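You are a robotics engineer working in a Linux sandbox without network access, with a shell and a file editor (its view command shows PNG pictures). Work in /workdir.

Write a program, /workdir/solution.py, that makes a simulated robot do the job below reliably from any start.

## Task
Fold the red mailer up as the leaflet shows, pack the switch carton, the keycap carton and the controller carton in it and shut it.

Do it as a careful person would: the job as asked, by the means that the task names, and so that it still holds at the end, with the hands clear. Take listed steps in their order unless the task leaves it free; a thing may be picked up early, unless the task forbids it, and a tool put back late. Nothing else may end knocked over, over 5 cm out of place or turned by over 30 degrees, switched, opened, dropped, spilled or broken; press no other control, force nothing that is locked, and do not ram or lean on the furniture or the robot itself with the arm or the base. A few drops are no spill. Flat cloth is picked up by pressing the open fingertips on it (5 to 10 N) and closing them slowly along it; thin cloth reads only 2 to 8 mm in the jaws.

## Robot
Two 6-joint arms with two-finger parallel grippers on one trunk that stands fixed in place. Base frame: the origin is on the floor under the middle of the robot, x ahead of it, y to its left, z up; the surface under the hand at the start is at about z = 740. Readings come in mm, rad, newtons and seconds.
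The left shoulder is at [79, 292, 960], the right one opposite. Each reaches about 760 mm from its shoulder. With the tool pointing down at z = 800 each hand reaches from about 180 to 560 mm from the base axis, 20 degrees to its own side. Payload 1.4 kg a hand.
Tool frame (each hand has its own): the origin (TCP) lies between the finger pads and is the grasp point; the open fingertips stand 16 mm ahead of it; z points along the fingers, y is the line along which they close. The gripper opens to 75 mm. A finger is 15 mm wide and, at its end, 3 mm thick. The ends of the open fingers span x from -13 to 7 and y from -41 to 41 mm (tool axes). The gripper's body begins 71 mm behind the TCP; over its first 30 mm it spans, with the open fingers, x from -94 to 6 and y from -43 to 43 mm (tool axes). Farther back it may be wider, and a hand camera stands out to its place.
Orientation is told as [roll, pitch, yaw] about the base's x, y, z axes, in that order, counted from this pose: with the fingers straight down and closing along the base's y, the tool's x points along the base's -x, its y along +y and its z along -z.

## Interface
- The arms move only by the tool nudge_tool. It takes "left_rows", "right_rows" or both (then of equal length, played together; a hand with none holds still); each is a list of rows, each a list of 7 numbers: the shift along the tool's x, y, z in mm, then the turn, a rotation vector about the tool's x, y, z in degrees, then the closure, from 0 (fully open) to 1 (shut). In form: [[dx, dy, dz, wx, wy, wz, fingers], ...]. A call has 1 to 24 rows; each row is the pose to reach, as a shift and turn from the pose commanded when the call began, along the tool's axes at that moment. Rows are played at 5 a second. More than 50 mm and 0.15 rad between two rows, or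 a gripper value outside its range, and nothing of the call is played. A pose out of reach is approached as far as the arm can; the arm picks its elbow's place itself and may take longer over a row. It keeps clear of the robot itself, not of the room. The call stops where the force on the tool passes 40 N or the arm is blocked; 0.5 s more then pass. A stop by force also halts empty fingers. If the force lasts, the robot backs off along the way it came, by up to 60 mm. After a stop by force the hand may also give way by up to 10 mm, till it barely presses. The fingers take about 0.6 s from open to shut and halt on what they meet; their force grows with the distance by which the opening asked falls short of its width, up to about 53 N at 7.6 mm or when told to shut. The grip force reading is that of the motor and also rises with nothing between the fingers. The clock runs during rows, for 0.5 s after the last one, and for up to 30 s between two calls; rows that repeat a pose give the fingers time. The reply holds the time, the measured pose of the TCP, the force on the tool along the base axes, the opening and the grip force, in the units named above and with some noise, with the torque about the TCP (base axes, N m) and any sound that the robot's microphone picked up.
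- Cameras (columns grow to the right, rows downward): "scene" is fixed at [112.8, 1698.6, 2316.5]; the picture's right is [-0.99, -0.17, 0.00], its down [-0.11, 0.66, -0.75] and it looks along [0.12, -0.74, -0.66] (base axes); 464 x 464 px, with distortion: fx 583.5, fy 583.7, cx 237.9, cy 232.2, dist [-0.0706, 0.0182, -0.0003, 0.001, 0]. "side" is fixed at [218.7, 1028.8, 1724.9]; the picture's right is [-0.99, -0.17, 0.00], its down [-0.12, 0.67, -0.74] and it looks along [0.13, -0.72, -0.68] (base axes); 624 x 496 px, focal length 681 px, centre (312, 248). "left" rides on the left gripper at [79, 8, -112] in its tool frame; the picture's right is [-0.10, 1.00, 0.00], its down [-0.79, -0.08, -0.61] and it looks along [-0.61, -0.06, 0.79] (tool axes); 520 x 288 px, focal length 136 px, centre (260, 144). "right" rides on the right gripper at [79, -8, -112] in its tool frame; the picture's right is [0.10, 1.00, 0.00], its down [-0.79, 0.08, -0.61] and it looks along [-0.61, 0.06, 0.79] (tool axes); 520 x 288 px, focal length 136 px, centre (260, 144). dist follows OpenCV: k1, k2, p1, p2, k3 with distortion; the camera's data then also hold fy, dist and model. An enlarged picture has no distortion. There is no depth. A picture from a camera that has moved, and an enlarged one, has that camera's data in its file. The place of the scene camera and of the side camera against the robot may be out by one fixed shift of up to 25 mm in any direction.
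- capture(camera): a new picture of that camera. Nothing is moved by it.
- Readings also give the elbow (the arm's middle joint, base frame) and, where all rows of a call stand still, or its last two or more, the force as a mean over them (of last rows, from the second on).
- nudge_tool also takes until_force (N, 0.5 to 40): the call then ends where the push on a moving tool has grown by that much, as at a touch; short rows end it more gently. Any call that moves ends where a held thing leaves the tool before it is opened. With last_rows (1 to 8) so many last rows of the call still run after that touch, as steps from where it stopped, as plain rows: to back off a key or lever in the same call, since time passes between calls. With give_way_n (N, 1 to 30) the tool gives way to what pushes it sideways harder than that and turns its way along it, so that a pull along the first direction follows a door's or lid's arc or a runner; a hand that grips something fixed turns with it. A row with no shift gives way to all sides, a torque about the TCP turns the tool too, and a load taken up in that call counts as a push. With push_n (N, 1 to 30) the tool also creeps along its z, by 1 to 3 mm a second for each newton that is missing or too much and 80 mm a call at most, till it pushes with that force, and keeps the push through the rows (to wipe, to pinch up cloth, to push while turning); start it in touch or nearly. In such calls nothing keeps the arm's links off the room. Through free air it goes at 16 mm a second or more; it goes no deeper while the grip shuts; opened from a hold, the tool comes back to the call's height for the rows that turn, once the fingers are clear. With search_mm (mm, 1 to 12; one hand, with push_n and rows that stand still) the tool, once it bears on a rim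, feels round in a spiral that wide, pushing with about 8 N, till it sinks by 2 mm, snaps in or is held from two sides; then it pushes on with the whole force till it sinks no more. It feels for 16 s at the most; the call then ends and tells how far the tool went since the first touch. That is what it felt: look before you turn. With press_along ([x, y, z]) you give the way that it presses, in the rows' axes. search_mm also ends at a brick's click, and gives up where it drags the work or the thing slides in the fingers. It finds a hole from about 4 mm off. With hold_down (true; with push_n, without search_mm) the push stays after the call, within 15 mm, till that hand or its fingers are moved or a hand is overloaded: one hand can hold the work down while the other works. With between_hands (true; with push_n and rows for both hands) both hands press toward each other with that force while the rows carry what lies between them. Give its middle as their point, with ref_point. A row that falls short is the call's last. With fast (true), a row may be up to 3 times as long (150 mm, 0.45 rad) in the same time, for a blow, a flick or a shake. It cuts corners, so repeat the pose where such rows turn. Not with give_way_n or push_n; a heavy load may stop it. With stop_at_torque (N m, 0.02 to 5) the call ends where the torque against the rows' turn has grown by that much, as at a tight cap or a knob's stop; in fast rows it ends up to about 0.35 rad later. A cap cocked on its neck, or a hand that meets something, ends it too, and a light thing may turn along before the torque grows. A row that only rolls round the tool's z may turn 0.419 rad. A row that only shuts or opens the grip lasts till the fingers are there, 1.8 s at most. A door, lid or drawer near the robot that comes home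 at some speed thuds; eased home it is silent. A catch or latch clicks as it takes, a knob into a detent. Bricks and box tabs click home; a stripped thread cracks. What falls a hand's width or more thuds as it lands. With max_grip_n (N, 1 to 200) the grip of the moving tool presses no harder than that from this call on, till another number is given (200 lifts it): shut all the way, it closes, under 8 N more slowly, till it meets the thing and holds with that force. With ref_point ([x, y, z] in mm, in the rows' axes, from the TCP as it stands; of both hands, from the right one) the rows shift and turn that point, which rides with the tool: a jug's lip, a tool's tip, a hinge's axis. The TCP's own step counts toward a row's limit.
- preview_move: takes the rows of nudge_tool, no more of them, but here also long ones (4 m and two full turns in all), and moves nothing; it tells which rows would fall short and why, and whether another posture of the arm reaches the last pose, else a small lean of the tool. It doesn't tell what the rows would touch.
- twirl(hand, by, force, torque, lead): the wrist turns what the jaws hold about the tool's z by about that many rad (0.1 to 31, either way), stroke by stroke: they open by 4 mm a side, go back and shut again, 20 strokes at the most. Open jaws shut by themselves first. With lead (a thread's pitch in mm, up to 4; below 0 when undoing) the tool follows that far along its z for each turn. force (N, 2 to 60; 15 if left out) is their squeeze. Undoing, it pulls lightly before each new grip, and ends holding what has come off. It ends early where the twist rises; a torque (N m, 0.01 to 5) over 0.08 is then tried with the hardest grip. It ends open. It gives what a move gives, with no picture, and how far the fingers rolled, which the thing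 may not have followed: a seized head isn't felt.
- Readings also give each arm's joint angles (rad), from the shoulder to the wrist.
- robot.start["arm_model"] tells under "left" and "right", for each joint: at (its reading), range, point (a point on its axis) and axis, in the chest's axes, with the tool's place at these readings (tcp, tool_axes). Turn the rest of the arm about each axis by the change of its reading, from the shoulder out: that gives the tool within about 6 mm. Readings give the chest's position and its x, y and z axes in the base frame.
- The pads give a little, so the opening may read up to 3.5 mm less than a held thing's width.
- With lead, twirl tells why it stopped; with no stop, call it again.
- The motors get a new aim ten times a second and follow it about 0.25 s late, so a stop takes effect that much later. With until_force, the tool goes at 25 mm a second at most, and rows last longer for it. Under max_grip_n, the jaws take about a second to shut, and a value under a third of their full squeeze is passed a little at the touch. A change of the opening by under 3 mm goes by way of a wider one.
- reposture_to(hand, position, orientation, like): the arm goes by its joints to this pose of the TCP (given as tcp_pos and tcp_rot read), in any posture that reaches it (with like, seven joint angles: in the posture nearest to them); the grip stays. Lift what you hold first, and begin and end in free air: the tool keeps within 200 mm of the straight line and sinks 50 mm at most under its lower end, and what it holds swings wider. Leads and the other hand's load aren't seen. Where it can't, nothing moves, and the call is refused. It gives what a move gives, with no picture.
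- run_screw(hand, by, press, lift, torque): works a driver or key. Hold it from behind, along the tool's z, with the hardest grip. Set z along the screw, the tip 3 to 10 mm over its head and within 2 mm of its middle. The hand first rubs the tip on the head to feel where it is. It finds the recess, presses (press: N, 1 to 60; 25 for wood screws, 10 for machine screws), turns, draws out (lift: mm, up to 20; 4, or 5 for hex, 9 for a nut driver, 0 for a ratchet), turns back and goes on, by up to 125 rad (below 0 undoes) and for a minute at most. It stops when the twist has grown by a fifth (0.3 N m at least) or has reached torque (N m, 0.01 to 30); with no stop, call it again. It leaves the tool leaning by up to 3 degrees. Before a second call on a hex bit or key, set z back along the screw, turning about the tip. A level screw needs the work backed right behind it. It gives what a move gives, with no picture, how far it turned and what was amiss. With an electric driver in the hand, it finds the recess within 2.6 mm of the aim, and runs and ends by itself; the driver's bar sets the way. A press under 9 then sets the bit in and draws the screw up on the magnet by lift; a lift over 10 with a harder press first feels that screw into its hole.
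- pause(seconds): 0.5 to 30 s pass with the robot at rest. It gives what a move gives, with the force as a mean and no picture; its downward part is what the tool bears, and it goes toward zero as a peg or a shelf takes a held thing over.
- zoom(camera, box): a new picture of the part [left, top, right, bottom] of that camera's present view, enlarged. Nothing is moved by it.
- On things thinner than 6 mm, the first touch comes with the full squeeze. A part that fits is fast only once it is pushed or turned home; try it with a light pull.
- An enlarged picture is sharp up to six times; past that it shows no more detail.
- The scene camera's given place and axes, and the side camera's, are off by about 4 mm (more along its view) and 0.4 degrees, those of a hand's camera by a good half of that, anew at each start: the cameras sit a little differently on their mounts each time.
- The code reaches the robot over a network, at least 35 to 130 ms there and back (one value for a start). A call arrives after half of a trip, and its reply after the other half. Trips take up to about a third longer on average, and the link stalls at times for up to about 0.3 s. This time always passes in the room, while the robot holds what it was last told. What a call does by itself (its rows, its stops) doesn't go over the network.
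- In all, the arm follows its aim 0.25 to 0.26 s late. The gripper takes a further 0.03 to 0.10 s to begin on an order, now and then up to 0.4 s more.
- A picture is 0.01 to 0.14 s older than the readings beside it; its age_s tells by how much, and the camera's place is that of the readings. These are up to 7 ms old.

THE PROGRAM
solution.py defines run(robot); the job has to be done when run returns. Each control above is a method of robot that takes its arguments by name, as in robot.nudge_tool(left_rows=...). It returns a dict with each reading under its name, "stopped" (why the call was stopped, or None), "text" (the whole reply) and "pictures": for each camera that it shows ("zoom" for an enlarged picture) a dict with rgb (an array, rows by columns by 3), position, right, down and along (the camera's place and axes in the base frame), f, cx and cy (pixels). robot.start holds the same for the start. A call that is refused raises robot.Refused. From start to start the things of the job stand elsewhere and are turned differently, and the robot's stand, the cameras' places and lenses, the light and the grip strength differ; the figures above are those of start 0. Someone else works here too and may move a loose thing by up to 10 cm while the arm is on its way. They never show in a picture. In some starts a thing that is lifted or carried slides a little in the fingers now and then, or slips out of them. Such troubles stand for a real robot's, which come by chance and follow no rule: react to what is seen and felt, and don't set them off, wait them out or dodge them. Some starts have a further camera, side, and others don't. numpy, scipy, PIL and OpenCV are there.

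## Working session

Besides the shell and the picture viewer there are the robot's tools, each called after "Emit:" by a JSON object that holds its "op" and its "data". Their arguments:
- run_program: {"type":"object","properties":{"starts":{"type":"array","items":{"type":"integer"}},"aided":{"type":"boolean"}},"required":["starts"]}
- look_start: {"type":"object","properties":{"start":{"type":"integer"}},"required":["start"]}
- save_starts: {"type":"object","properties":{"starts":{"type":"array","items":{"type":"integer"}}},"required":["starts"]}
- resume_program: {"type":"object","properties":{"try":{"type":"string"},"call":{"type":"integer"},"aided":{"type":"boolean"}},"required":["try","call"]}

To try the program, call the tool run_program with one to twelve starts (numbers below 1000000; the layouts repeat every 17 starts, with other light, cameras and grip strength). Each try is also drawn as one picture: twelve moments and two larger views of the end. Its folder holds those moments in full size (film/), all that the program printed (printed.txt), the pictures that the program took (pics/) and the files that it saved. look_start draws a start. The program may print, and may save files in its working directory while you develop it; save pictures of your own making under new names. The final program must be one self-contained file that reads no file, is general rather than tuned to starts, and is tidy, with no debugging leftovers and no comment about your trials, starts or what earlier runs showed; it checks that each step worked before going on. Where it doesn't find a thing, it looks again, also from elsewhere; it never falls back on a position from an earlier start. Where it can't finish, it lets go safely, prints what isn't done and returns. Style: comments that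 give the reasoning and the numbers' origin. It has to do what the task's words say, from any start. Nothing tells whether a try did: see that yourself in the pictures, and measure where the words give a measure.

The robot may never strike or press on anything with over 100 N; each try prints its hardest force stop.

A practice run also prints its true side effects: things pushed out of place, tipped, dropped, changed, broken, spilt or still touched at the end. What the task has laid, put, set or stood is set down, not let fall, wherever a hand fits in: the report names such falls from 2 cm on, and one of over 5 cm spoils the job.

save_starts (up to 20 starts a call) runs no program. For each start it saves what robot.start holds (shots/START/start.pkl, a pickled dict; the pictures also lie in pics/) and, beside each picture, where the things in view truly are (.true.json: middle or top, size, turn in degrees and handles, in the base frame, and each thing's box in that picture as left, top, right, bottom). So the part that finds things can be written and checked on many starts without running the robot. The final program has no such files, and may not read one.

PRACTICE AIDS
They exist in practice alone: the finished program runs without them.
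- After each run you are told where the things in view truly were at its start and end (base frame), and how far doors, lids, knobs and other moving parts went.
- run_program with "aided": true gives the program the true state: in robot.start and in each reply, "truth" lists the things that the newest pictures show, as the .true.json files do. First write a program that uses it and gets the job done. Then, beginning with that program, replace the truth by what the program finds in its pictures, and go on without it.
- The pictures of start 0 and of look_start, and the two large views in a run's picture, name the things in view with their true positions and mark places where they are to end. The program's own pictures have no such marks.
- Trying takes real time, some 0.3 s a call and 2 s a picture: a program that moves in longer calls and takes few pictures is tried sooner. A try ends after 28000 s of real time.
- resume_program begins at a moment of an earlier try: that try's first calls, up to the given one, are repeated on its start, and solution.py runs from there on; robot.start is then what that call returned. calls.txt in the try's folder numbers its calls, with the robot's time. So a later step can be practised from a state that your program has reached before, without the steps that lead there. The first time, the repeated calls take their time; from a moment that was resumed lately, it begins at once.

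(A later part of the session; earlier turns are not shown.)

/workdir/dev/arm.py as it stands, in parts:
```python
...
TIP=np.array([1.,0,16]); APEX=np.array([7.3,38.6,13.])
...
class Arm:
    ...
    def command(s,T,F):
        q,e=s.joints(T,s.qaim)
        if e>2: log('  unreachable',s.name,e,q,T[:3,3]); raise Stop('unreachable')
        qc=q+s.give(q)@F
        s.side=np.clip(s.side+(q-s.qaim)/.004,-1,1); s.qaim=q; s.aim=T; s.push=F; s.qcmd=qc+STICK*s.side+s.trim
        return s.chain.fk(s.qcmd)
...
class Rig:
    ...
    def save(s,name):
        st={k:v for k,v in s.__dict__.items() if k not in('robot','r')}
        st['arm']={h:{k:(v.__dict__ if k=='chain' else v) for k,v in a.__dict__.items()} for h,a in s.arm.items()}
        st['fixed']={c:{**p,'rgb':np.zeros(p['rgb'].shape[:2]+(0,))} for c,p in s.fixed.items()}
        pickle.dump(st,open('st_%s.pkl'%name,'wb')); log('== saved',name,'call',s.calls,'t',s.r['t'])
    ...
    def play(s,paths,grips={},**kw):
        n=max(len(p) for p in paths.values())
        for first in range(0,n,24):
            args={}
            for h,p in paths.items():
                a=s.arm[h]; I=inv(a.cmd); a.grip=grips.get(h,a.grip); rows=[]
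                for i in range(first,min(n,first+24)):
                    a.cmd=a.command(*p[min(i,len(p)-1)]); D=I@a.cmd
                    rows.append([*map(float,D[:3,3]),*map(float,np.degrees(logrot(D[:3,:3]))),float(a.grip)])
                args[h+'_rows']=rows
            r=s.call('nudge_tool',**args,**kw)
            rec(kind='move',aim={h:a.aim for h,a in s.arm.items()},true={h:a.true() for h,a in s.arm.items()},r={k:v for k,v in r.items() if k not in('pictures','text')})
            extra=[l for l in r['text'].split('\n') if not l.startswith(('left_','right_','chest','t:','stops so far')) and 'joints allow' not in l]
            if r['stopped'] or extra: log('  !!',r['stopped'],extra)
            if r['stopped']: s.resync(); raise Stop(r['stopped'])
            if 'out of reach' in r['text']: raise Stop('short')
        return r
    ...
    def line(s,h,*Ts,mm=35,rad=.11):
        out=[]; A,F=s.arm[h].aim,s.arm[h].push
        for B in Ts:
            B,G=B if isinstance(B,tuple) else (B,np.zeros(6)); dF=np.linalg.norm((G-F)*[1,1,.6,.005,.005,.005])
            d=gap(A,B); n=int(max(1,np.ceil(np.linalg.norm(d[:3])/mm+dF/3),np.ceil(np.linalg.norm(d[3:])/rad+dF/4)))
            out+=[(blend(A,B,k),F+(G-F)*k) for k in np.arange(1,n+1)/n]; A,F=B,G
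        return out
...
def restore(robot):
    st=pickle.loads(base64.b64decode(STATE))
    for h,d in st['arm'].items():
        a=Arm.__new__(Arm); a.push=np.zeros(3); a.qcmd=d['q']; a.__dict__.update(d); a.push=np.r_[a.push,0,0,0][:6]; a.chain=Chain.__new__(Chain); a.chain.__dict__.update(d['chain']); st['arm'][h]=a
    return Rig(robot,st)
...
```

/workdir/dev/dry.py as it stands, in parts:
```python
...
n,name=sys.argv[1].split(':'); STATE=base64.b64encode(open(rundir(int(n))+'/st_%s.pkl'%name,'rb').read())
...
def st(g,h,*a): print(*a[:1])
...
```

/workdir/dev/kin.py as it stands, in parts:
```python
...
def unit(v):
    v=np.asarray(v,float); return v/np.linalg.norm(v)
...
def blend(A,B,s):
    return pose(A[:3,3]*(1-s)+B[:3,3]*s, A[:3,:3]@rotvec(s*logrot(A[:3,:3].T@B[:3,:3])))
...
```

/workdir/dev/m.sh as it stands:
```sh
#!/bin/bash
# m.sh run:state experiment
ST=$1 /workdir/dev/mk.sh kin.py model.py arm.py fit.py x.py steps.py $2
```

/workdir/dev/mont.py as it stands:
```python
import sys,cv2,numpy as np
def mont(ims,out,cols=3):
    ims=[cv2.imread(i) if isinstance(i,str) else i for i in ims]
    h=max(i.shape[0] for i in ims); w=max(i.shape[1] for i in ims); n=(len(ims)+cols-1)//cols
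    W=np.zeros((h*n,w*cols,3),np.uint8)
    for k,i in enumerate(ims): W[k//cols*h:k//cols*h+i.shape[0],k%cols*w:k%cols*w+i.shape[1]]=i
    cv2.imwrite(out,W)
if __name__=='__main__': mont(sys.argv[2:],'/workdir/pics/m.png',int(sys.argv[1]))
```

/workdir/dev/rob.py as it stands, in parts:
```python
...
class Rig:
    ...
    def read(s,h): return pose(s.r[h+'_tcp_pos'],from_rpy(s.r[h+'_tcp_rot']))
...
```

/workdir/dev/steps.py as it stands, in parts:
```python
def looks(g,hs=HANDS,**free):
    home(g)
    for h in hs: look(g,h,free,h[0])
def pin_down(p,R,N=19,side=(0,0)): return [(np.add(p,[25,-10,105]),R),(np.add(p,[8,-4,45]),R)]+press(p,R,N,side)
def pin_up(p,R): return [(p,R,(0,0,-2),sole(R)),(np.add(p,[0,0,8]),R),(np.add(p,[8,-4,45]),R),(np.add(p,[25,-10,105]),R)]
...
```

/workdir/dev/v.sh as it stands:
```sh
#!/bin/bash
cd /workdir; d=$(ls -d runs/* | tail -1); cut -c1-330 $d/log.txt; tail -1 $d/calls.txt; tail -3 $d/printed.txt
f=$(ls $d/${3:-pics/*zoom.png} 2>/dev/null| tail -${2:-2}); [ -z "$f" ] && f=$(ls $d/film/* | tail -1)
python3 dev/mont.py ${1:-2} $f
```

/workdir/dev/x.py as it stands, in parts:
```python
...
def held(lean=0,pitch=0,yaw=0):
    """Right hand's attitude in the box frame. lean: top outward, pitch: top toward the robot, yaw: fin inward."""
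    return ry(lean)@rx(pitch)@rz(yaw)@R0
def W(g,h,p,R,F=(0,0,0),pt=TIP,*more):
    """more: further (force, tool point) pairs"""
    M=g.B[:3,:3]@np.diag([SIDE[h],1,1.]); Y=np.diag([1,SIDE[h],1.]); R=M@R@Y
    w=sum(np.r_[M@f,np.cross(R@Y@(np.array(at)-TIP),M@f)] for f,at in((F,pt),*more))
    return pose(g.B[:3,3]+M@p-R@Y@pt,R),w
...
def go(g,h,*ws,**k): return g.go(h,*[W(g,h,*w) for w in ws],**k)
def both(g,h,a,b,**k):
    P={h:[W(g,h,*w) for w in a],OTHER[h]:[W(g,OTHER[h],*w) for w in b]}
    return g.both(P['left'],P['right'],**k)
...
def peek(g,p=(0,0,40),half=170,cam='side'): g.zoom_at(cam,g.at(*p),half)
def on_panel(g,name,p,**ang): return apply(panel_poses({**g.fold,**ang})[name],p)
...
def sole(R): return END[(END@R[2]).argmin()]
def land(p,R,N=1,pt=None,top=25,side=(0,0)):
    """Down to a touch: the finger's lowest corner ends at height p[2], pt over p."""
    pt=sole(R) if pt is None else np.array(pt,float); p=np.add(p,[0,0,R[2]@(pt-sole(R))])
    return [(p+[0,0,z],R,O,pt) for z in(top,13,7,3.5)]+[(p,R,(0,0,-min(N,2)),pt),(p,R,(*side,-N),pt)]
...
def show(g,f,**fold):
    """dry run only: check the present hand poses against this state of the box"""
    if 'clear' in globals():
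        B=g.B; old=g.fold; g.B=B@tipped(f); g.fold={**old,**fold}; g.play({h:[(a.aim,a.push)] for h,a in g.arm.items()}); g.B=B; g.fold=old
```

View /workdir/pics/m.png

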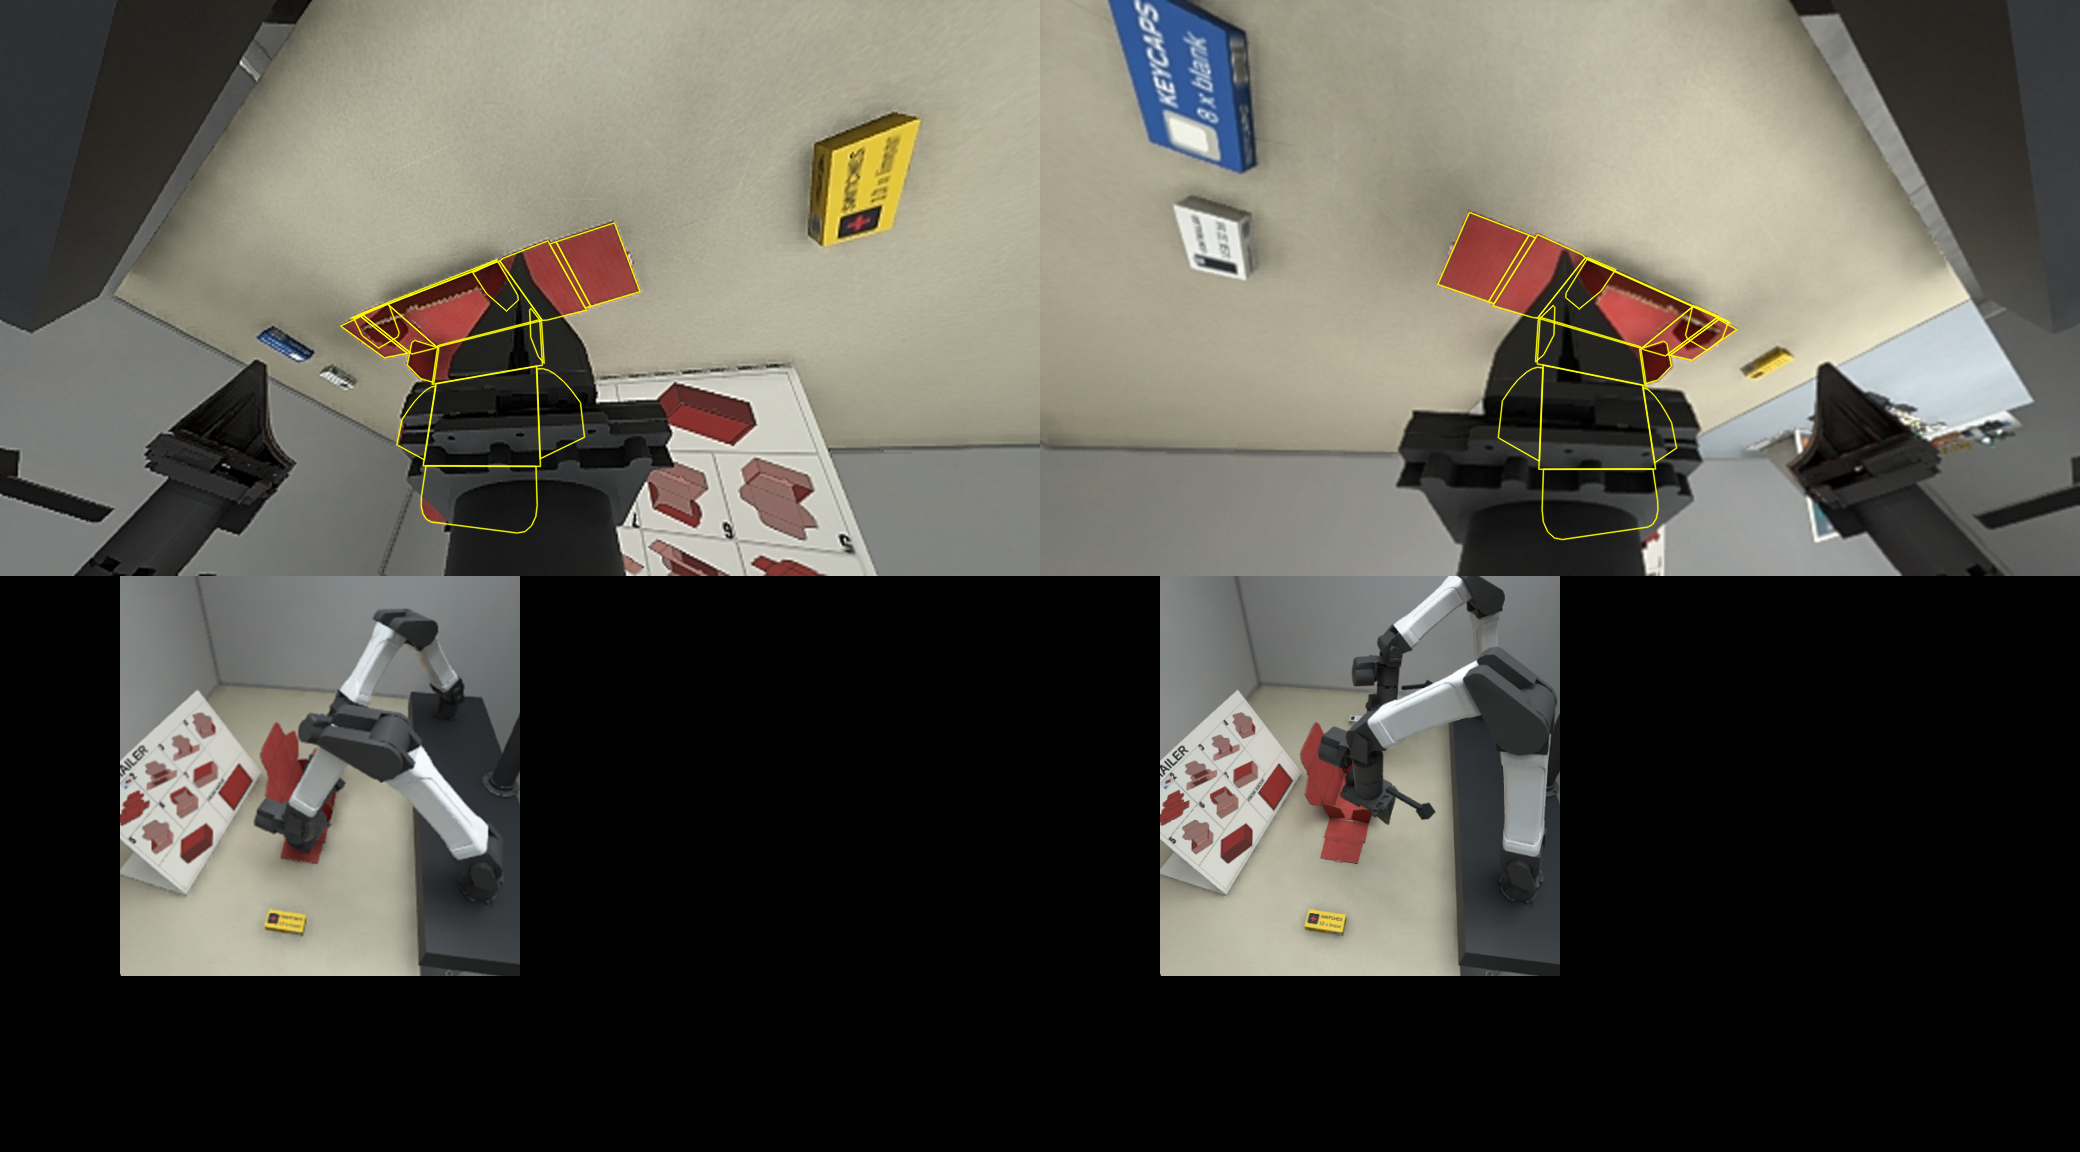

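```bash
cd /workdir/dev; grep -l "147" e*.py; cat e18.py; echo ------; cat e19.py; echo -----; cat dry.py; cat clr.py; cat mk.sh tail.py
```

```text
def run(robot):
    g=restore(robot); h='right'; u=70
    def K(d,w,P,T,lean=0,vi=-45,z=3):
        R=rx(-d)@held(lean,0,90); t=np.radians(d); x=np.interp(lean,[-3,3],[-4,6])
        return ((u+x,vi,z),R,np.array([0,0,-P]),(x,-w/2,16),(T*np.array([0,np.sin(t),np.cos(t)]),(x,w/2,16)))
    go(g,'left',((280,-120,100),held(20,0,20)))
    for N,P,turn in((13,22,0),(13,22,1)):
        w=68
        go(g,h,((u+40,-90,70),held(0,0,70)),*[K(-2.7,w,0,0,z=z) for z in(30,16,10,6.5)],K(-2.7,w,1,-1),K(-2.7,w,17,-5),grip=1-w/75,max_grip_n=200)
        peek(g,(u,-110,3),25)
        go(g,h,*[K(-2.7,w-3,19,-4)]*4,grip=1,max_grip_n=N); w=g.r[h+'_gripper_width']; st(g,h,'shut',N,w,g.r[h+'_grip_force']); ok=True
        peek(g,(u,-110,3),25)
        plan=[[(-2.7,0),(0,1),(3,2),(6,3)],[(9,4)],[(11,4.5)],[(11,4.5)]] if not turn else [[(-2.7,0),(0,1),(4,2.3)],[(3,2.3,10),(1,2.5,25),(1,2.7,38)],[(6,4,38),(10,4.5,38)],[(16,4.5,38)],[(22,4.5,38)]]
        for k,ds in enumerate(plan):
            go(g,h,*[K(d,w,P,*T) for d,*T in ds]); st(g,h,ds[-1],g.r[h+'_gripper_width'],g.r[h+'_grip_force'])
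            if g.r[h+'_gripper_width']<52: ok=False; break
            if k==1: peek(g,(u,-110,10),25)
        d,_,*l=ds[-1]
        if ok: peek(g,(u,-110,10),25); go(g,h,K(3,w,P,0,*l)); d=3
        go(g,h,K(d,w,0,0,*l,z=6),grip=.05,max_grip_n=200); go(g,h,K(0,w,0,0,*l,z=60),((150,-110,100),held(10,0,20))); look(g,h,{'front':8})
    peek(g,(0,-60,10),150); st(g,h,'off'); g.save('f1')
------
VIEW=((170,-120,110),held(10,0,25))
def pry_front(g,h='right',u=60):
    def K(d,w,P,T,z=3):
        R=rx(-d)@held(0,0,90); t=np.radians(d)
        return ((u,-43,z),R,np.array([0,0,-P]),(1,-w/2,16),(T*np.array([0,np.sin(t),np.cos(t)]),(1,w/2,16)))
    w=70
    go(g,h,*[K(-2.7,w,0,0,z=z) for z in(50,28,16,10,6.5)],K(-2.7,w,1,-1),K(-2.7,w,18,-5),grip=1-w/75,max_grip_n=200)
    go(g,h,*[K(-2.7,w-3,20,-4)]*4,grip=1,max_grip_n=17); w=g.r[h+'_gripper_width']; st(g,h,'shut',w,g.r[h+'_grip_force'])
    go(g,h,*[K(d,w,24,T) for d,T in((-2.7,0),(0,1),(3,2),(6,3),(9,4),(12,4.5),(15,4.5),(18,4.5))]); st(g,h,'up',g.r[h+'_gripper_width'],g.r[h+'_grip_force'])
    g.call('pause',seconds=3)
    go(g,h,K(4,w,20,0)); go(g,h,K(4,w,8,0),grip=0,max_grip_n=200); go(g,h,K(4,w,0,0,z=6),K(0,w,0,0,z=60)); go(g,h,VIEW,grip=1)
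def run(robot):
    g=restore(robot); h='right'
    go(g,'left',((280,-120,100),held(20,0,20))); peek(g,(0,-60,10),150)
    pry_front(g); look(g,h,{'front':8}); g.save('pried')
    u=45; R=held(25,25,90); hold=held(32,10,90); c=(5,-3.2,10)
    both(g,h,[((u+50,-130,60),R)]*5+land((u,-115,1),R,0),[((130,-10,90),hold)]+press((40,14,3),hold,19,(0,-2)))
    peek(g,(0,-70,30),120)
    def E(th,N,T): return front_edge(g,u,th,R,N,T,c,109.4,0)
    go(g,h,E(7.5,1.5,0),E(7.5,3,0),*[E(*a) for a in((10,3.5,.8),(14,4,2),(18,4.5,3.4),(22,4.5,4.5),(27,4,4.5),(33,3,4.5),(40,2.5,4.5))]); st(g,h,'40')
    go(g,h,*[E(*a) for a in((50,1.5,4.5),(60,.5,4.5),(70,0,4.5))],*[front_edge(g,u,th,R,0,5,(6,-2.2,16),r,0) for th,r in((78,102),(85,99),(95,99))]); st(g,h,'95')
    peek(g,(0,-70,30),120)
    go(g,h,*[front_edge(g,u,th,R,0,5,(6,-2.2,16),99,0) for th in(105,115,125,135,143)]); st(g,h,'140')
    peek(g,(0,-30,30),120); g.call('pause',seconds=20)
    go(g,h,*[front_edge(g,u,th,R,0,T,(6,-2.2,16),99,0) for th,T in((135,3),(120,1.5),(105,.5),(90,0),(70,0))],((u+20,-110,80),R),VIEW); st(g,h,'off')
    go(g,'left',((40,14,10),hold),((60,10,75),hold),((200,-20,110),held(20,0,45)),VIEW); g.fold['front']=82
    for h in HANDS: look(g,h,{'front':8,'back':5})
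    peek(g,(0,-30,30),150); g.save('front')
-----
"""dry.py run:state eN.py : play an experiment with perfect tracking and print tight spots."""
from off import *
import base64
use('kin.py','model.py','arm.py','fit.py','x.py','steps.py','clr.py',*sys.argv[2:])
n,name=sys.argv[1].split(':'); STATE=base64.b64encode(open(rundir(int(n))+'/st_%s.pkl'%name,'rb').read())
os.makedirs('/tmp/dry',exist_ok=True); os.chdir('/tmp/dry')
def poly_dist(Y,pl):
    a=pl; b=np.roll(pl,-1,0); t=b-a; D=Y[:,None,:2]-a; s=np.clip((D*t).sum(2)/((t*t).sum(1)+1e-9),0,1)
    d=np.linalg.norm(D-s[...,None]*t,axis=2).min(1)
    cr=((a[:,1]>Y[:,1:2])!=(b[:,1]>Y[:,1:2]))&(D[...,0]<t[:,0]*D[...,1]/(t[:,1]+1e-12))
    return np.hypot(np.where(cr.sum(1)%2,0,d),Y[:,2]-1.5)-1.5
PL={n:np.array(p[3],float) for n,p in PANELS.items()}
LINK=('m5','wrist','fore')
def play(s,paths,grips={},**kw):
    n=max(len(p) for p in paths.values()); worst={}; PP={k:inv(s.B@P) for k,P in panel_poses(s.fold).items()}
    def note(k,d,lim,i):
        if d<lim and d<worst.get(k,(1e9,))[0]: worst[k]=(d,i)
    A={h:arm_points(s.arm[h],s.arm[h].aim,75*(1-s.arm[h].grip))[0] for h in HANDS}
    for i in range(n):
        for h,p in paths.items():
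            a=s.arm[h]; a.grip=grips.get(h,a.grip); T,F=p[min(i,len(p)-1)]; old=a.cmd; a.limited=kw.get('max_grip_n',200 if not getattr(a,'limited',0) else 0)<100
            a.cmd=a.command(T,F); a.q=a.qaim.copy(); d=gap(old,a.cmd)
            if np.linalg.norm(d[:3])>50 or np.linalg.norm(d[3:])>.15: note(h[0]+' ROW TOO LONG',0,1,i)
            note(h[0]+'.STRAIN',-np.degrees(np.abs(a.qcmd-a.q).max()),-11.5,i)
            m=np.degrees(np.minimum(a.qcmd-a.chain.rng[:,0],a.chain.rng[:,1]-a.qcmd)); note('%s.j%d'%(h[0],m.argmin()+1),m.min(),6,i)
            A[h]=arm_points(a,T,(63 if a.grip==1 and getattr(a,'limited',0) else 75*(1-a.grip)))[0]
            for part,X,r in A[h]:
                if part!='tip':
                    for k,I in PP.items(): note('%s.%s-%s'%(h[0],part,k),poly_dist(apply(I,X),PL[k]).min()-r,3 if part=='fin' else 8,i)
                note('%s.%s-table'%(h[0],part),X[:,2].min()-r-TABLE,-.7 if part=='tip' else 4,i)
                D=np.maximum(np.abs(X[:,[0,2]]-[0,823])-[160,27],0); note('%s.%s-shelf'%(h[0],part),np.linalg.norm(D,axis=1).min()-r,10,i)
        C={h:arm_points(s.arm[h],s.arm[h].cmd)[0] for h in HANDS}
        for h in paths:
            for part,X,r in C[h]:
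                D=np.maximum(np.abs(X[:,[0,2]]-[0,800])-[160,50],0); note('CMD %s.%s-shelf'%(h[0],part),np.linalg.norm(D,axis=1).min()-r,15,i)
                D=np.c_[X[:,0]-60,np.abs(X[:,1])-300,np.maximum(X[:,2]-1000,0)]; note('CMD %s.%s-shoulder'%(h[0],part),np.linalg.norm(D,axis=1).min()-r,75,i)
        for (p,X,r),(_,X2,_) in zip(A['left'],C['left']):
            for (q,Y,t),(_,Y2,_) in zip(A['right'],C['right']):
                note('hands',np.linalg.norm(X[:,None]-Y,axis=2).min()-r-t,12,i)
                if (p in LINK and q in LINK+('motor','rail')) or (q in LINK and p in('motor','rail')):
                    note('LINKS '+p+'/'+q,np.linalg.norm(X2[:,None]-Y2,axis=2).min()-r-t,(10 if 'rail' in(p,q) else 25),i)
    s.t=getattr(s,'t',0)+n*.2+.5
    if worst: print('   [%d rows]'%n,', '.join('%s %.0f@%d'%(k,*v) for k,v in worst.items()))
    return s.r
Rig.play=play; Rig.call=lambda s,n,**k: s.r; Rig.note=lambda s,r:r; Rig.save=lambda s,n:print('save',n,'t+',getattr(s,'t',0))
class Any(dict):
    def __missing__(s,k): return 63 if 'width' in k else 0
Rig.r=Any(); Rig.angles=lambda s:''
log=print; look=peek=lambda *a,**k:None
def st(g,h,*a): print(*a[:1])
class R_: start={}
run(R_)
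def hand_points(open_=0.):
    """(name, points in the tool frame, radius)"""
    s=np.array([0,6,12,17,24,32,40,48,54,60,64,68,70]); back=np.interp(s,[0,17,32,48,60,68],[-4,-18,-30,-46,-67,-92]); th=np.interp(s,[0,13,29,49,70],[2.2,4.8,8.3,17.5,26])
    F=[];T=[]
    for si,b,t in zip(s,back,th):
        for x in np.linspace(b,6,6):
            for y in(open_/2,open_/2+t):
                for sg in(-1,1): (T if si<15 else F).append([x,sg*y,16-si])
    rails=[[x,y,z] for x in np.linspace(-94,6,7) for y in np.linspace(-43,43,7) for z in(-71,-94)]
    return [('tip',np.array(T),0),('fin',np.array(F),0),('rail',np.array(rails),0),('motor',np.array([[-44,0,z] for z in(-100,-120,-140,-160)]),30),
      ('cam',np.array([[x,0,-122] for x in(20,45,70)]),7),('cam',np.array([[88,0,-122]]),19)]
def arm_points(a,T,open_=0.):
    q,e=a.chain.ik(T,a.chain.at); F,J,P=a.chain.fk(q,True); ax=J[3:,4]
    out=[(n,apply(T,p),r) for n,p,r in hand_points(open_)]
    out+=[('m5',np.array([P[4]+ax*k for k in(40,20,0,-22)]),32),('wrist',np.array([P[3],(P[3]+P[4])/2]),38),('fore',np.linspace(P[3],P[2],8),32)]
    return out,q,e
def card_dist(X,angles,skip=()):
    best=(1e9,None)
    for n,P in panel_poses(angles).items():
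        if n in skip: continue
        Y=apply(inv(P),X); pl=np.array(PANELS[n][3],'f4')
        d=np.array([np.hypot(max(0,-cv2.pointPolygonTest(pl,(float(y[0]),float(y[1])),True)),y[2]-1.5)-1.5 for y in Y])
        if d.min()<best[0]: best=(d.min(),n)
    return best
def clear(g,ws,angles,tag='',limit=15,open_=0.):
    """ws: hand -> waypoint"""
    A={}; msg=[]
    for h,w in ws.items():
        T=W(g,h,*w)[0]; A[h],q,e=arm_points(g.arm[h],T,open_ if np.isscalar(open_) else open_.get(h,0))
        m=np.degrees(np.minimum(q-g.arm[h].chain.rng[:,0],g.arm[h].chain.rng[:,1]-q))
        if e>1 or m.min()<8: msg.append('%s IK e=%.0f j%d m=%.0f'%(h[0],e,m.argmin()+1,m.min()))
        for n,X,r in A[h]:
            d,k=card_dist(apply(inv(g.B),X),angles)
            if d-r<limit and n!='tip': msg.append('%s.%s-%s %.0f'%(h[0],n,k,d-r))
            if n!='tip' and X[:,2].min()-r-TABLE<5: msg.append('%s.%s-table %.0f'%(h[0],n,X[:,2].min()-r-TABLE))
            D=np.maximum(np.abs(X[:,[0,2]]-[0,823])-[160,27],0); ds=np.linalg.norm(D,axis=1).min()-r
            if ds<limit: msg.append('%s.%s-shelf %.0f'%(h[0],n,ds))
    if len(A)==2:
        d=min((np.linalg.norm(X[:,None]-Y,axis=2).min()-r-s,n+'/'+m) for n,X,r in A['left'] for m,Y,s in A['right'])
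        if d[0]<limit+25: msg.append('hands %s %.0f'%(d[1],d[0]))
    print(tag,'|',', '.join(msg))
class G0: pass
def dry(x=420,y=0):
    s=pickle.load(open('/workdir/shots/3/start.pkl','rb')); g=G0(); g.arm={h:Arm(h,s) for h in HANDS}; g.B=pose([x,y,TABLE],rz(-90)); g.fold={}; return g
#!/bin/bash
# mk.sh files... ; ST=run:name embeds a saved state
cd /workdir/dev; cat "$@" tail.py > ../solution.py
if [ -n "$ST" ]; then f=$(ls /workdir/runs/$(printf %03d ${ST%%:*})_*/st_${ST##*:}.pkl); echo "STATE='$(base64 -w0 $f)'" >> ../solution.py; fi
python3 -m py_compile ../solution.py
_run=run
def run(robot):
    import traceback
    try: _run(robot)
    except Exception as e: log('EXC',repr(e)[:200],[f.lineno for f in traceback.extract_tb(e.__traceback__)])
```

```bash
cd /workdir/dev; cat kin.py; echo ----; cat e13.py; echo ----; cat e20.py; echo ----; cat e21.py
```

```text
import numpy as np, cv2, pickle, time
from scipy.spatial.transform import Rotation as Rot
R_DOWN = np.diag([-1., 1., -1.])
def rotvec(v): return cv2.Rodrigues(np.asarray(v, float))[0]
def logrot(R): return Rot.from_matrix(R).as_rotvec()
def rx(d): return rotvec([np.radians(d),0,0])
def ry(d): return rotvec([0,np.radians(d),0])
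def rz(d): return rotvec([0,0,np.radians(d)])
def unit(v):
    v=np.asarray(v,float); return v/np.linalg.norm(v)
def pose(p=(0,0,0),R=np.eye(3)):
    T=np.eye(4); T[:3,:3]=R; T[:3,3]=p; return T
def inv(T):
    return pose(-T[:3,:3].T@T[:3,3],T[:3,:3].T)
def apply(T,P): return np.asarray(P,float)@T[:3,:3].T+T[:3,3]
def from_rpy(r): return Rot.from_euler('xyz',r).as_matrix()@R_DOWN
def to_rpy(R): return Rot.from_matrix(R@R_DOWN).as_euler('xyz')
def blend(A,B,s):
    return pose(A[:3,3]*(1-s)+B[:3,3]*s, A[:3,:3]@rotvec(s*logrot(A[:3,:3].T@B[:3,:3])))
def axes(z,y):
    z=unit(z); y=unit(np.asarray(y,float)-z*np.dot(y,z)); return np.c_[np.cross(y,z),y,z]
JOINTS=[0,1,3,4,5,6]
class Chain:
    def __init__(s,m,chest):
        s.at=np.array(m['at'])[JOINTS]; s.rng=np.array(m['range'])[JOINTS]
        s.pt=np.array(m['point'])[JOINTS]+chest; s.ax=np.array([unit(a) for a in np.array(m['axis'])[JOINTS]])
        s.T0=pose(np.array(m['tcp'])+chest,Rot.from_matrix(np.array(m['tool_axes']).T).as_matrix())
    def fk(s,q,full=False):
        R=np.eye(3); t=np.zeros(3); P=np.zeros((6,3)); A=np.zeros((6,3))
        for i in range(6):
            P[i]=R@s.pt[i]+t; A[i]=R@s.ax[i]
            R=R@rotvec(s.ax[i]*(q[i]-s.at[i])); t=P[i]-R@s.pt[i]
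        T=pose(t,R)@s.T0
        if not full: return T
        return T,np.r_[np.cross(A,T[:3,3]-P).T,A.T],P
    def ik(s,T,q=None,margin=0.0,n=40):
        q=np.array(s.at if q is None else q,float); W=np.array([1,1,1,200,200,200.])
        for _ in range(n):
            F,J,_p=s.fk(q,True)
            e=np.r_[T[:3,3]-F[:3,3],logrot(T[:3,:3]@F[:3,:3].T)]*W
            if np.linalg.norm(e)<.05: break
            J=J*W[:,None]
            d=np.linalg.solve(J.T@J+25*np.eye(6),J.T@e)
            q=np.clip(q+d*min(1,.4/np.abs(d).max()),s.rng[:,0]+margin,s.rng[:,1]-margin)
        return q,np.linalg.norm(e)
----
def run(robot):
    g=restore(robot); g.fold={}
    hold=held(30,0,90); c=(6,0,13); O=np.zeros(3)
    def P(b,R,N,c=c,r=196,T=None):
        lid=np.interp(b,[0,14,25],[0,10,9]); p=on_panel(g,'wingR',(103,r,3),back=b,lid=lid); d=unit((p-[0,51.5,0])*[0,1,1])
        T=np.interp(b,[0,14,25],[0,2,1.5]) if T is None else T; return (p,R,-N*d+T*np.array([0,-d[2],d[1]])+[-.3*N*d[1],0,0],c)
    R=held(8,18,-10)
    both(g,'right',[((105,205,40),R,O,c),((105,205,9),R,O,c),((105,203,3),R,(0,0,-1),c)],press((5,-20,3),hold,18))
    peek(g,(0,120,40),200)
    go(g,'right',((103,196,3),R,(-.5,-2,-1),c),((103,196,3),R,(-1.2,-4.5,-1),c),*[P(b,held(8,max(18,b+14),-10),4.5) for b in (0,1,2,4,6,8,10,12,14,16,18,21,24,27,31,35,39)]); st(g,'right','pass1')
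    p=P(39,R,0)[0]; go(g,'right',(p+[5,15,10],held(8,45,-10),O,c),((106,215,60),R,O,c),((105,208,8),R,O,c)); st(g,'right','off')
    c2=(6,0,2)
    go(g,'right',((103,196,19),R,(-1,-3,0),c2),*[P(b,R,4,c2) for b in(10,14,18,24,30,38,46)]); st(g,'right','46')
    go(g,'right',*[P(b,held(15,10,-10),N,c2) for b,N in((54,3),(62,2),(70,1),(78,0),(86,0),(94,0))]); st(g,'right','94')
    peek(g,(0,50,80),200)
    R=held(15,10,-10)
    go(g,'right',*[P(b,R,0,c2,r,0) for b,r in((80,196),(65,199),(50,204),(35,210))]); st(g,'right','off')
    go(g,'left',((5,-20,40),hold),((142,15,40),held(35,-5)),*press((142,15,3),held(35,-5),18)); st(g,'left','hold')
    g.save('back2')
    go(g,'right',*[P(b,R,N,c2,196,T) for b,N,T in((40,2,.3),(50,2,.5),(60,2,.8),(70,1,1),(80,0,1.2),(90,0,1.5))],*[P(b,held(20,0,0),0,(6,0,15),184) for b in(100,110,120,130,140,144)]); st(g,'right','140')
    peek(g,(0,0,80),200)
    g.call('pause',seconds=20)
    go(g,'right',*[P(b,held(20,0,0),0,(6,0,15),184,0) for b in(130,115,100,85,70,60)]); st(g,'right','off')
    peek(g,(0,0,80),200); g.save('back3')
----
def park(g):
    for h,(x,y,yaw),to in(('left',(494,246,55),(430,370)),('right',(473,-212,7),(480,-370)),('right',(354,-318,-103+180),(370,-370))):
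        T=tip_pose([x+1,y,744],rz(yaw)@R_DOWN); U=tip_pose([*to,744.5],R_DOWN)
        g.go(h,lifted(T,60),lifted(T,30),T,T,grip=0); g.go(h,T,T,grip=1,max_grip_n=20); log(g.r[h+'_gripper_width'],g.r[h+'_grip_force'])
        g.go(h,lifted(T,25),lifted(U,25),lifted(U,5),U,U); g.go(h,U,grip=0.2,max_grip_n=200); g.go(h,lifted(U,60))
    for h in HANDS: g.arm[h].grip=1
    home(g)
def run(robot):
    g=restore(robot); g.fold={}; park(g); look(g,'right'); g.save('parked')
    hold=held(30,0,90); c=(6,0,13)
    def P(b,R,N,c=c,r=196,T=None):
        lid=np.interp(b,[0,14,25],[0,10,9]); p=on_panel(g,'wingR',(103,r,3),back=b,lid=lid); d=unit((p-[0,51.5,0])*[0,1,1])
        T=np.interp(b,[0,14,25],[0,2,1.5]) if T is None else T; return (p,R,-N*d+T*np.array([0,-d[2],d[1]])+[-.3*N*d[1],0,0],c)
    R=held(8,18,-10)
    both(g,'right',[((105,205,40),R,O,c),((105,205,9),R,O,c),((105,203,3),R,(0,0,-1),c)],press((5,-20,3),hold,18))
    go(g,'right',((103,196,3),R,(-.5,-2,-1),c),((103,196,3),R,(-1.2,-4.5,-1),c),*[P(b,held(8,max(18,b+14),-10),4.5) for b in (0,1,2,4,6,8,10,12,14,16,18,21,24,27,31,35,39)]); peek(g,(0,120,40),200); st(g,'right','pass1')
    p=P(39,R,0)[0]; go(g,'right',(p+[5,15,10],held(8,45,-10),O,c),((106,215,60),R,O,c),((105,208,8),R,O,c)); st(g,'right','off')
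    pin=held(40,8,90)
    go(g,'left',((5,-20,30),hold),*press((20,-70,3),pin,19)); g.save('p1')
    c2=(6,0,2); H=np.array([0,-51.5,1.5])
    def Q(f,b,R,k=1,r=196):
        p=on_panel(g,'wingR',(103,r,3),back=b,lid=8*k); a=p-[0,51.5,1.5]; Mb=230; Fz=(295-Mb)/103; F=k*np.array([-.5,(a[1]*Fz-Mb)/a[2],Fz])
        return (H+rx(f)@(p-H),R,rx(f)@F,c2)
    R2=held(15,8,-10)
    go(g,'right',((103,196,19),R,(-1,-3,0),c2),*[P(b,R,4,c2) for b in(10,14,18,24)],Q(5,30,R),Q(12,36,R),Q(20,38,R),Q(30,38,R)); peek(g,(0,60,80),220); st(g,'right','30')
    go(g,'right',*[Q(f,38,R2) for f in(40,50,60)]); peek(g,(0,0,100),220); st(g,'right','60')
    g.call('pause',seconds=3)
    go(g,'right',*[Q(f,b,R2,k,r) for f,b,k,r in((50,32,.6,196),(40,25,.3,197),(30,18,0,200),(20,12,0,210))],((150,220,100),R)); peek(g,(0,60,80),220); st(g,'right','off')
    go(g,'left',*[(on_panel(g,'front',(20,-70,3),front=f),pin,(0,0,-N)) for f,N in((0,8),(0,3),(6,2),(12,2),(18,2),(24,1.5),(30,1),(40,0))],((25,-60,50),pin)); home(g,'left'); peek(g,(0,60,40),220); st(g,'left','eased')
    g.fold=dict(front=25,back=16); look(g,'left',dict(front=15,back=15,lid=5,wingR=8)); g.save('tilted')
----
def run(robot):
    g=restore(robot); h='right'; b0=g.fold['back']; w0=g.fold['wingR']+8; log(g.fold)
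    e=np.radians(40); z=np.array([-np.cos(e),-np.sin(e),0]); R=axes(z,[0,0,1])
    if R[1,0]>0: R=axes(z,[0,0,-1])
    def K(f,b,out=0,N=0,w=w0):
        P=tipped(f)@panel_poses(dict(back=b,lid=g.fold['lid'],wingR=w))['wingR']
        return (apply(P,[110,170,1.5]-out*z),P[:3,:3]@R,N*P[:3,1],O)
    pin=held(35,22,90); at=(40,-72,3)
    go(g,h,((230,0,160),held(25,5,60)),K(0,b0,90),grip=.4)
    both(g,h,[K(0,b0,50),K(0,b0,20),K(0,b0),K(0,b0)],[((100,-90,70),pin)]+press(at,pin,15))
    go(g,h,K(0,b0),K(0,b0),grip=1,max_grip_n=25); peek(g,(0,30,80),200); st(g,h,'pinch',g.r[h+'_gripper_width'],g.r[h+'_grip_force'])
    go(g,h,*[K(f,b0-(b0-55)*f/55,0,3*min(1,f/13)) for f in(5,13,20,30,40,48,55)]); show(g,55,front=55,back=55); peek(g,(0,0,100),200); st(g,h,'55')
    g.call('pause',seconds=4)
    go(g,h,*[K(f,b,0,N) for f,b,N in((45,58,2),(35,61,1),(25,63,0))])
    go(g,'left',(at,pin,(0,0,-2)),(np.add(at,[0,0,5]),pin),(np.add(at,[10,0,45]),pin),((120,-90,90),pin)); st(g,h,'unpinned')
    g.B=g.B@pose([0,-21,0]); go(g,h,K(12,64),K(0,65),K(0,65)); go(g,h,K(0,65),K(0,65),grip=.4,max_grip_n=200); go(g,h,K(0,65,40),K(0,65,90),((230,0,160),held(25,5,60)))
    for k in HANDS: g.arm[k].grip=1
    home(g); g.fold.update(front=24,back=65); peek(g,(0,0,40),200)
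    for k in HANDS: look(g,k,dict(front=12,back=12,lid=5,wingR=8))
    g.save('tilted')
```

```bash
cd /workdir/dev; python3 - <<'E'
import re
s=open('arm.py').read()
s=s.replace("""a.cmd=a.command(*p[min(i,len(p)-1)]); D=I@a.cmd""","""T,F,*w=p[min(i,len(p)-1)]; a.cmd=a.command(T,F); D=I@a.cmd
                    if w and w[0] is not None: a.grip=float(np.clip(1-w[0]/75,0,1))""")
s=s.replace("""        out=[]; A,F=s.arm[h].aim,s.arm[h].push
        for B in Ts:
            B,G=B if isinstance(B,tuple) else (B,np.zeros(6));""","""        out=[]; A,F=s.arm[h].aim,s.arm[h].push; w0=75*(1-s.arm[h].grip)
        for B in Ts:
            B,G,*w=B if isinstance(B,tuple) else (B,np.zeros(6)); w=w[0] if w else None;""")
s=s.replace("""out+=[(blend(A,B,k),F+(G-F)*k) for k in np.arange(1,n+1)/n]; A,F=B,G""","""if w is not None: n=max(n,int(np.ceil(abs(w-w0)/12)))
            out+=[(blend(A,B,k),F+(G-F)*k,None if w is None else w0+(w-w0)*k) for k in np.arange(1,n+1)/n]; A,F=B,G; w0=w0 if w is None else w""")
open('arm.py','w').write(s)
s=open('x.py').read()
s=s.replace("""def W(g,h,p,R,F=(0,0,0),pt=TIP,*more):
""","""def W(g,h,p,R,F=(0,0,0),pt=TIP,*more):
    if more and np.isscalar(more[-1]): return (*W(g,h,p,R,F,pt,*more[:-1]),more[-1])
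""")
open('x.py','w').write(s)
s=open('dry.py').read()
s=s.replace("T,F=p[min(i,len(p)-1)]; old=a.cmd;","T,F,*w=p[min(i,len(p)-1)]; old=a.cmd; a.grip=a.grip if not w or w[0] is None else 1-w[0]/75;")
s=s.replace("(63 if a.grip==1 and getattr(a,'limited',0) else 75*(1-a.grip))","75*(1-a.grip)")
open('dry.py','w').write(s)
E
cat > e23.py <<'E'
def fold_side(g,h):
    s=h[0].upper(); pin=((22,-8,3),held(18,22,0)); hold=(*pin,(2,0,-20),sole(pin[1]))
    R=held(13,5,0); c=(2,2.3,15); v=-22
    def E(th,N,T):
        b=np.interp(th,[0,12],[0,7]); p=on_panel(g,'innerR',(214,v,1.5),outerR=th,topR=b,innerR=b); d=unit((p-[93,0,1.5])*[1,0,1])
        return (p,R,-N*d+T*np.array([-d[2],0,d[0]]),c)
    both(g,h,[((230,-40,90),R)]+land((221,v,0),R,1),pin_down(*pin,20,(2,0)))
    peek(g,(200,0,10),70)
    go(g,h,((214,v,1.5),R,(-2,0,-1),c),((214,v,1.5),R,(-5.5,0,-1),c),*[E(th,5.5,np.interp(th,[0,12],[0,1.1])) for th in(0,1,2,4,6,8,10,13,16,20)]); peek(g,(150,0,30),130); st(g,h,'20')
    go(g,h,*[E(th,N,1.1) for th,N in((25,4.5),(30,3.5),(36,2.5),(43,1.5))]); peek(g,(150,0,30),130); st(g,h,'43')
    v=-3; R=held(55,20,0)
    go(g,h,((228,-22,60),held(20,8,0)),((240,v,25),R),((225,v,12),R)); peek(g,(150,0,30),130); st(g,h,'off'); g.save('lifted'+s)
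    def A(th,r=47):
        t=np.radians(th); n=np.array([-np.sin(t),0,np.cos(t)]); return (np.array([93+r*np.cos(t),v,1.5+r*np.sin(t)])-3.5*n,R,2.5*n)
    go(g,h,((200,v,14),R),((180,v,34),R,(-.7,0,.7)),((155,v,42),R,(-.8,0,.8)),A(50),A(65),A(80),A(92)); show(g,0,**{'outer'+s:90}); peek(g,(80,0,50),130); st(g,h,'90')
    def J(U,L,Fu,Fl):
        U=np.array([U[0],v,U[1]]); L=np.array([L[0],v,L[1]]); d=U-L; w=np.linalg.norm(d)
        return (U,held(np.degrees(np.arctan2(d[2],-d[0])),20,0),Fu,(1,w/2,16),((-Fl,0,0),(1,-w/2,16)),w)
    def K(phi,zl,Fl=3,r=42):
        t=np.radians(phi); n=np.array([-np.cos(t),0,-np.sin(t)]); top=np.array([np.interp(phi,[0,180],[93,86]),np.interp(phi,[0,90,180],[60,63,60])])
        return J(top+r*np.array([-np.sin(t),np.cos(t)])-np.interp(phi,[45,150],[3.5,1.5])*n[::2],(95,zl),2.6*n,Fl)
    go(g,h,J((96,102),(130,50),(-1.5,0,0),0),J((80,101),(113,48),(-2,0,-.5),0),K(45,42)); peek(g,(80,0,50),130); st(g,h,'45')
    go(g,h,K(70,42),K(90,42)); peek(g,(80,0,50),130); st(g,h,'90')
    go(g,h,K(110,40),K(130,32)); peek(g,(80,0,50),130); st(g,h,'130')
    go(g,h,K(150,25),K(165,22,r=40)); peek(g,(80,0,50),130); st(g,h,'165')
    R=held(0,20,0); p=(89.6,v,22)
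    go(g,h,(p,R),(p,R),grip=1,max_grip_n=15); st(g,h,'shut',g.r[h+'_gripper_width'],g.r[h+'_grip_force'])
    go(g,h,(p,R),grip=.65,max_grip_n=200); go(g,h,((89.6,v-15,80),R)); g.fold.update({k+s:90 for k in('outer','top','inner')})
    g.arm[h].grip=1; both(g,h,[((130,-50,110),R)],pin_up(*pin)); peek(g,(0,0,50),130); st(g,h,'done')
def run(robot):
    g=restore(robot); g.fold.update(front=78,back=80); peek(g,(0,0,50),170); st(g,'right','start')
    fold_side(g,'right'); looks(g,front=3,back=8); g.save('sideR')
E
python3 dry.py 45:ears e23.py
```

```text
start
   [13 rows] r.tip-table -1@0
20
43
off
save liftedR t+ 10.8
90
45
90
   [5 rows] r.fin-wingR 1@4, r.fin-fearR -1@3
130
   [2 rows] r.fin-fearR -0@1, r.fin-bearR 1@1, r.fin-wingR 1@1, r.rail-wingR 7@1
165
   [2 rows] r.fin-fearR -1@0, r.fin-bearR 1@0, r.fin-wingR 2@0, r.rail-wingR 7@0
shut
   [1 rows] r.fin-wingR 0@0, r.rail-wingR 7@0
done
save sideR t+ 26.899999999999995
```

```bash
cd /workdir/dev; sed -i 's/v=-3; R=held(55,20,0)/v=-8; R=held(55,26,0)/; s/-d\[0\])),20,0)/-d[0])),26,0)/; s/R=held(0,20,0); p=/R=held(0,26,0); p=/' e23.py; python3 dry.py 45:ears e23.py; ./m.sh 45:ears e23.py
```

```text
start
   [13 rows] r.tip-table -1@0
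20
43
off
save liftedR t+ 11.0
90
45
90
   [5 rows] r.fin-fearR -1@4
130
   [2 rows] r.fin-fearR -1@0
165
   [2 rows] r.fin-fearR -1@0
shut
done
save sideR t+ 27.099999999999994
```

Emit:
{"op": "resume_program", "data": {"try": "045_start3", "call": 157, "aided": true}}

```text
start 3: the program ran to its end; ended at 410 s after 27 calls; force stops 0; side effects: none; picture: runs/046_start3/film.png
truly, at the start (base frame, mm): red mailer middle [313.0, 25.0, 741.0], turned -89.0 degrees; switch carton middle [493.0, 246.0, 749.0], turned -125.0 degrees; red mailer inside top [317.0, 25.0, 743.0], turned -89.0 degrees; keycap carton middle [352.0, -318.0, 748.0], turned -103.0 degrees; controller carton middle [471.0, -212.0, 748.0], turned -173.0 degrees; red mailer right inner wall middle [317.0, -161.0, 741.0], turned to -0.0 degrees (shut 90.0, open 0.0); red mailer right wall top middle [316.0, -130.0, 741.0], turned to -0.0 degrees (shut 90.0, open 0.0); red mailer right outer wall middle [316.0, -97.0, 741.0], turned to -0.0 degrees (shut 90.0, open 0.0); red mailer right back ear middle [394.0, -85.0, 741.0], turned to 0.0 degrees (shut 90.0, open 0.0); red mailer right front ear middle [236.0, -89.0, 741.0], turned to -0.0 degrees (shut 90.0, open 0.0); red mailer left front ear middle [231.0, 135.0, 741.0], turned to -0.0 degrees (shut 90.0, open 0.0); red mailer front wall middle [232.0, 23.0, 741.0], turned to 0.0 degrees (shut 90.0, open 0.0); red mailer right lid wing middle [475.0, -74.0, 741.0], turned to 0.0 degrees (shut 90.0, open 0.0); red mailer left outer wall middle [309.0, 147.0, 741.0], turned to -0.0 degrees (shut 90.0, open 0.0); red mailer left wall top middle [309.0, 180.0, 741.0], turned to -0.0 degrees (shut 90.0, open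 0.0); red mailer left inner wall middle [308.0, 211.0, 741.0], turned to -0.0 degrees (shut 90.0, open 0.0)
truly, at the end (base frame, mm): red mailer middle [425.0, 1.0, 741.0], turned -91.0 degrees; switch carton middle [425.0, 371.0, 749.0], turned 180.0 degrees; red mailer inside top [429.0, 1.0, 743.0], turned -91.0 degrees; keycap carton middle [367.0, -370.0, 748.0], turned -180.0 degrees; controller carton middle [479.0, -371.0, 748.0], turned -180.0 degrees; red mailer right front ear middle [388.0, -89.0, 773.0], turned to 89.6 degrees (shut 90.0, open 0.0); red mailer left front ear middle [392.0, 91.0, 773.0], turned to 89.3 degrees (shut 90.0, open 0.0); red mailer right inner wall middle [422.0, -186.0, 742.0], turned to 0.5 degrees (shut 90.0, open 0.0); red mailer right wall top middle [422.0, -154.0, 742.0], turned to 0.4 degrees (shut 90.0, open 0.0); red mailer left wall top middle [428.0, 155.0, 742.0], turned to 0.0 degrees (shut 90.0, open 0.0); red mailer left inner wall middle [429.0, 187.0, 742.0], turned to -0.0 degrees (shut 90.0, open 0.0); red mailer right outer wall middle [423.0, -122.0, 742.0], turned to 0.1 degrees (shut 90.0, open 0.0); red mailer left outer wall middle [428.0, 123.0, 742.0], turned to 0.0 degrees (shut 90.0, open 0.0); red mailer right back ear middle [463.0, -92.0, 775.0], turned to 85.7 degrees (shut 90.0, open 0.0); red mailer left back ear middle [467.0, 92.0, 775.0], turned to 84.8 degrees (shut 90.0, open 0.0); red mailer right lid wing middle [507.0, -104.0, 845.0], turned to 8.4 degrees (shut 90.0, open 0.0)
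truly, parts that move: red mailer right inner wall turns from 90 (shut) to 0 (open) degrees: -0 at the start, -0 to 0.5 on the way, 0.5 at the end; red mailer right wall top turns from 90 (shut) to 0 (open) degrees: -0 at the start, -0.1 to 0.4 on the way, 0.4 at the end; red mailer right outer wall turns from 90 (shut) to 0 (open) degrees: -0 at the start, -0 to 0.2 on the way, 0.1 at the end; red mailer right back ear turns from 90 (shut) to 0 (open) degrees: 0 at the start, -8.2 to 143.9 on the way, 85.7 at the end; red mailer right front ear turns from 90 (shut) to 0 (open) degrees: -0 at the start, -10.6 to 152.3 on the way, 89.6 at the end; red mailer left front ear turns from 90 (shut) to 0 (open) degrees: -0 at the start, -10.6 to 149.7 on the way, 89.3 at the end; red mailer front wall turns from 90 (shut) to 0 (open) degrees: 0 at the start, 0 to 139.9 on the way, 78.1 at the end; red mailer right lid wing turns from 90 (shut) to 0 (open) degrees: 0 at the start, 0 to 16.7 on the way, 8.4 at the end
```

```bash
cd /workdir/dev; ./v.sh 4 12
```

```text
start [173.0, -102.1, 109.2] F [0.0, 0.1, 0.6] bearL=84 fearL=89 bearR=85 fearR=90 wingR=8 | 425 1 741 y-91 t0
20 [179.9, -20.2, 57.2] F [-0.5, -0.2, 0.1] back=70 front=78 bearL=84 fearL=89 lid=1 bearR=85 fearR=90 | 425 1 741 y-91 t0
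43 [164.0, -20.4, 93.3] F [-0.0, -0.0, -0.0] back=70 front=78 bearL=84 fearL=89 bearR=85 fearR=90 wingR=8 | 425 1 741 y-91 t0
off [224.4, -10.1, 10.7] F [0.5, -0.2, 0.4] back=70 front=78 bearL=84 fearL=89 lid=1 bearR=85 fearR=90 | 425 1 741 y-91 t0
== saved liftedR call 166 t 390.0
90 [87.9, -12.2, 53.5] F [-0.2, -0.1, -0.4] back=70 front=78 bearL=84 fearL=89 bearR=85 fearR=94 wingR=8 | 425 1 741 y-91 t0
45 [70.4, -19.5, 66.7] F [-0.4, 0.2, 0.1] back=70 front=78 bearL=84 fearL=89 bearR=85 fearR=99 wingR=8 | 425 1 741 y-91 t0
90 [63.8, -17.9, 49.9] F [-0.1, 0.1, -0.0] back=70 front=78 bearL=84 fearL=89 lid=1 bearR=85 fearR=96 wingR=8 | 425 1 741 y-91 t0
130 [70.7, -13.9, 29.3] F [-0.1, 0.1, 0.1] back=70 front=78 bearL=84 fearL=89 bearR=85 fearR=90 wingR=8 | 425 1 741 y-91 t0
165 [82.7, -10.4, 19.9] F [0.1, 0.0, 0.4] back=70 front=78 bearL=84 fearL=89 bearR=85 fearR=90 wingR=8 | 425 1 741 y-91 t0
shut 8.9 0.0 [92.1, -9.9, 19.1] F [-0.1, -0.5, 1.3] back=70 front=78 bearL=84 fearL=89 bearR=85 fearR=90 wingR=8 | 425 1 741 y-91 t0
done [129.9, -49.8, 110.1] F [0.0, -0.0, 0.0] back=70 front=78 bearL=84 fearL=89 lid=0 bearR=85 fearR=89 | 425 1 741 y-91 t0
look l [429.1, 1.5] -90.98 {'front': 67, 'back': 70} 203 0.49 0.2 T: bearL=84 fearL=89 bearR=85 fearR=89 wingR=8 | 425 1 741 y-91 t0
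look r [429.6, 0.9] -90.99 {'front': 64, 'back': 73} 204 0.49 0.22 T: bearL=84 fearL=89 bearR=85 fearR=89 wingR=8 | 425 1 741 y-91 t0
== saved sideR call 184 t 409.1
184 409.6 s capture
```

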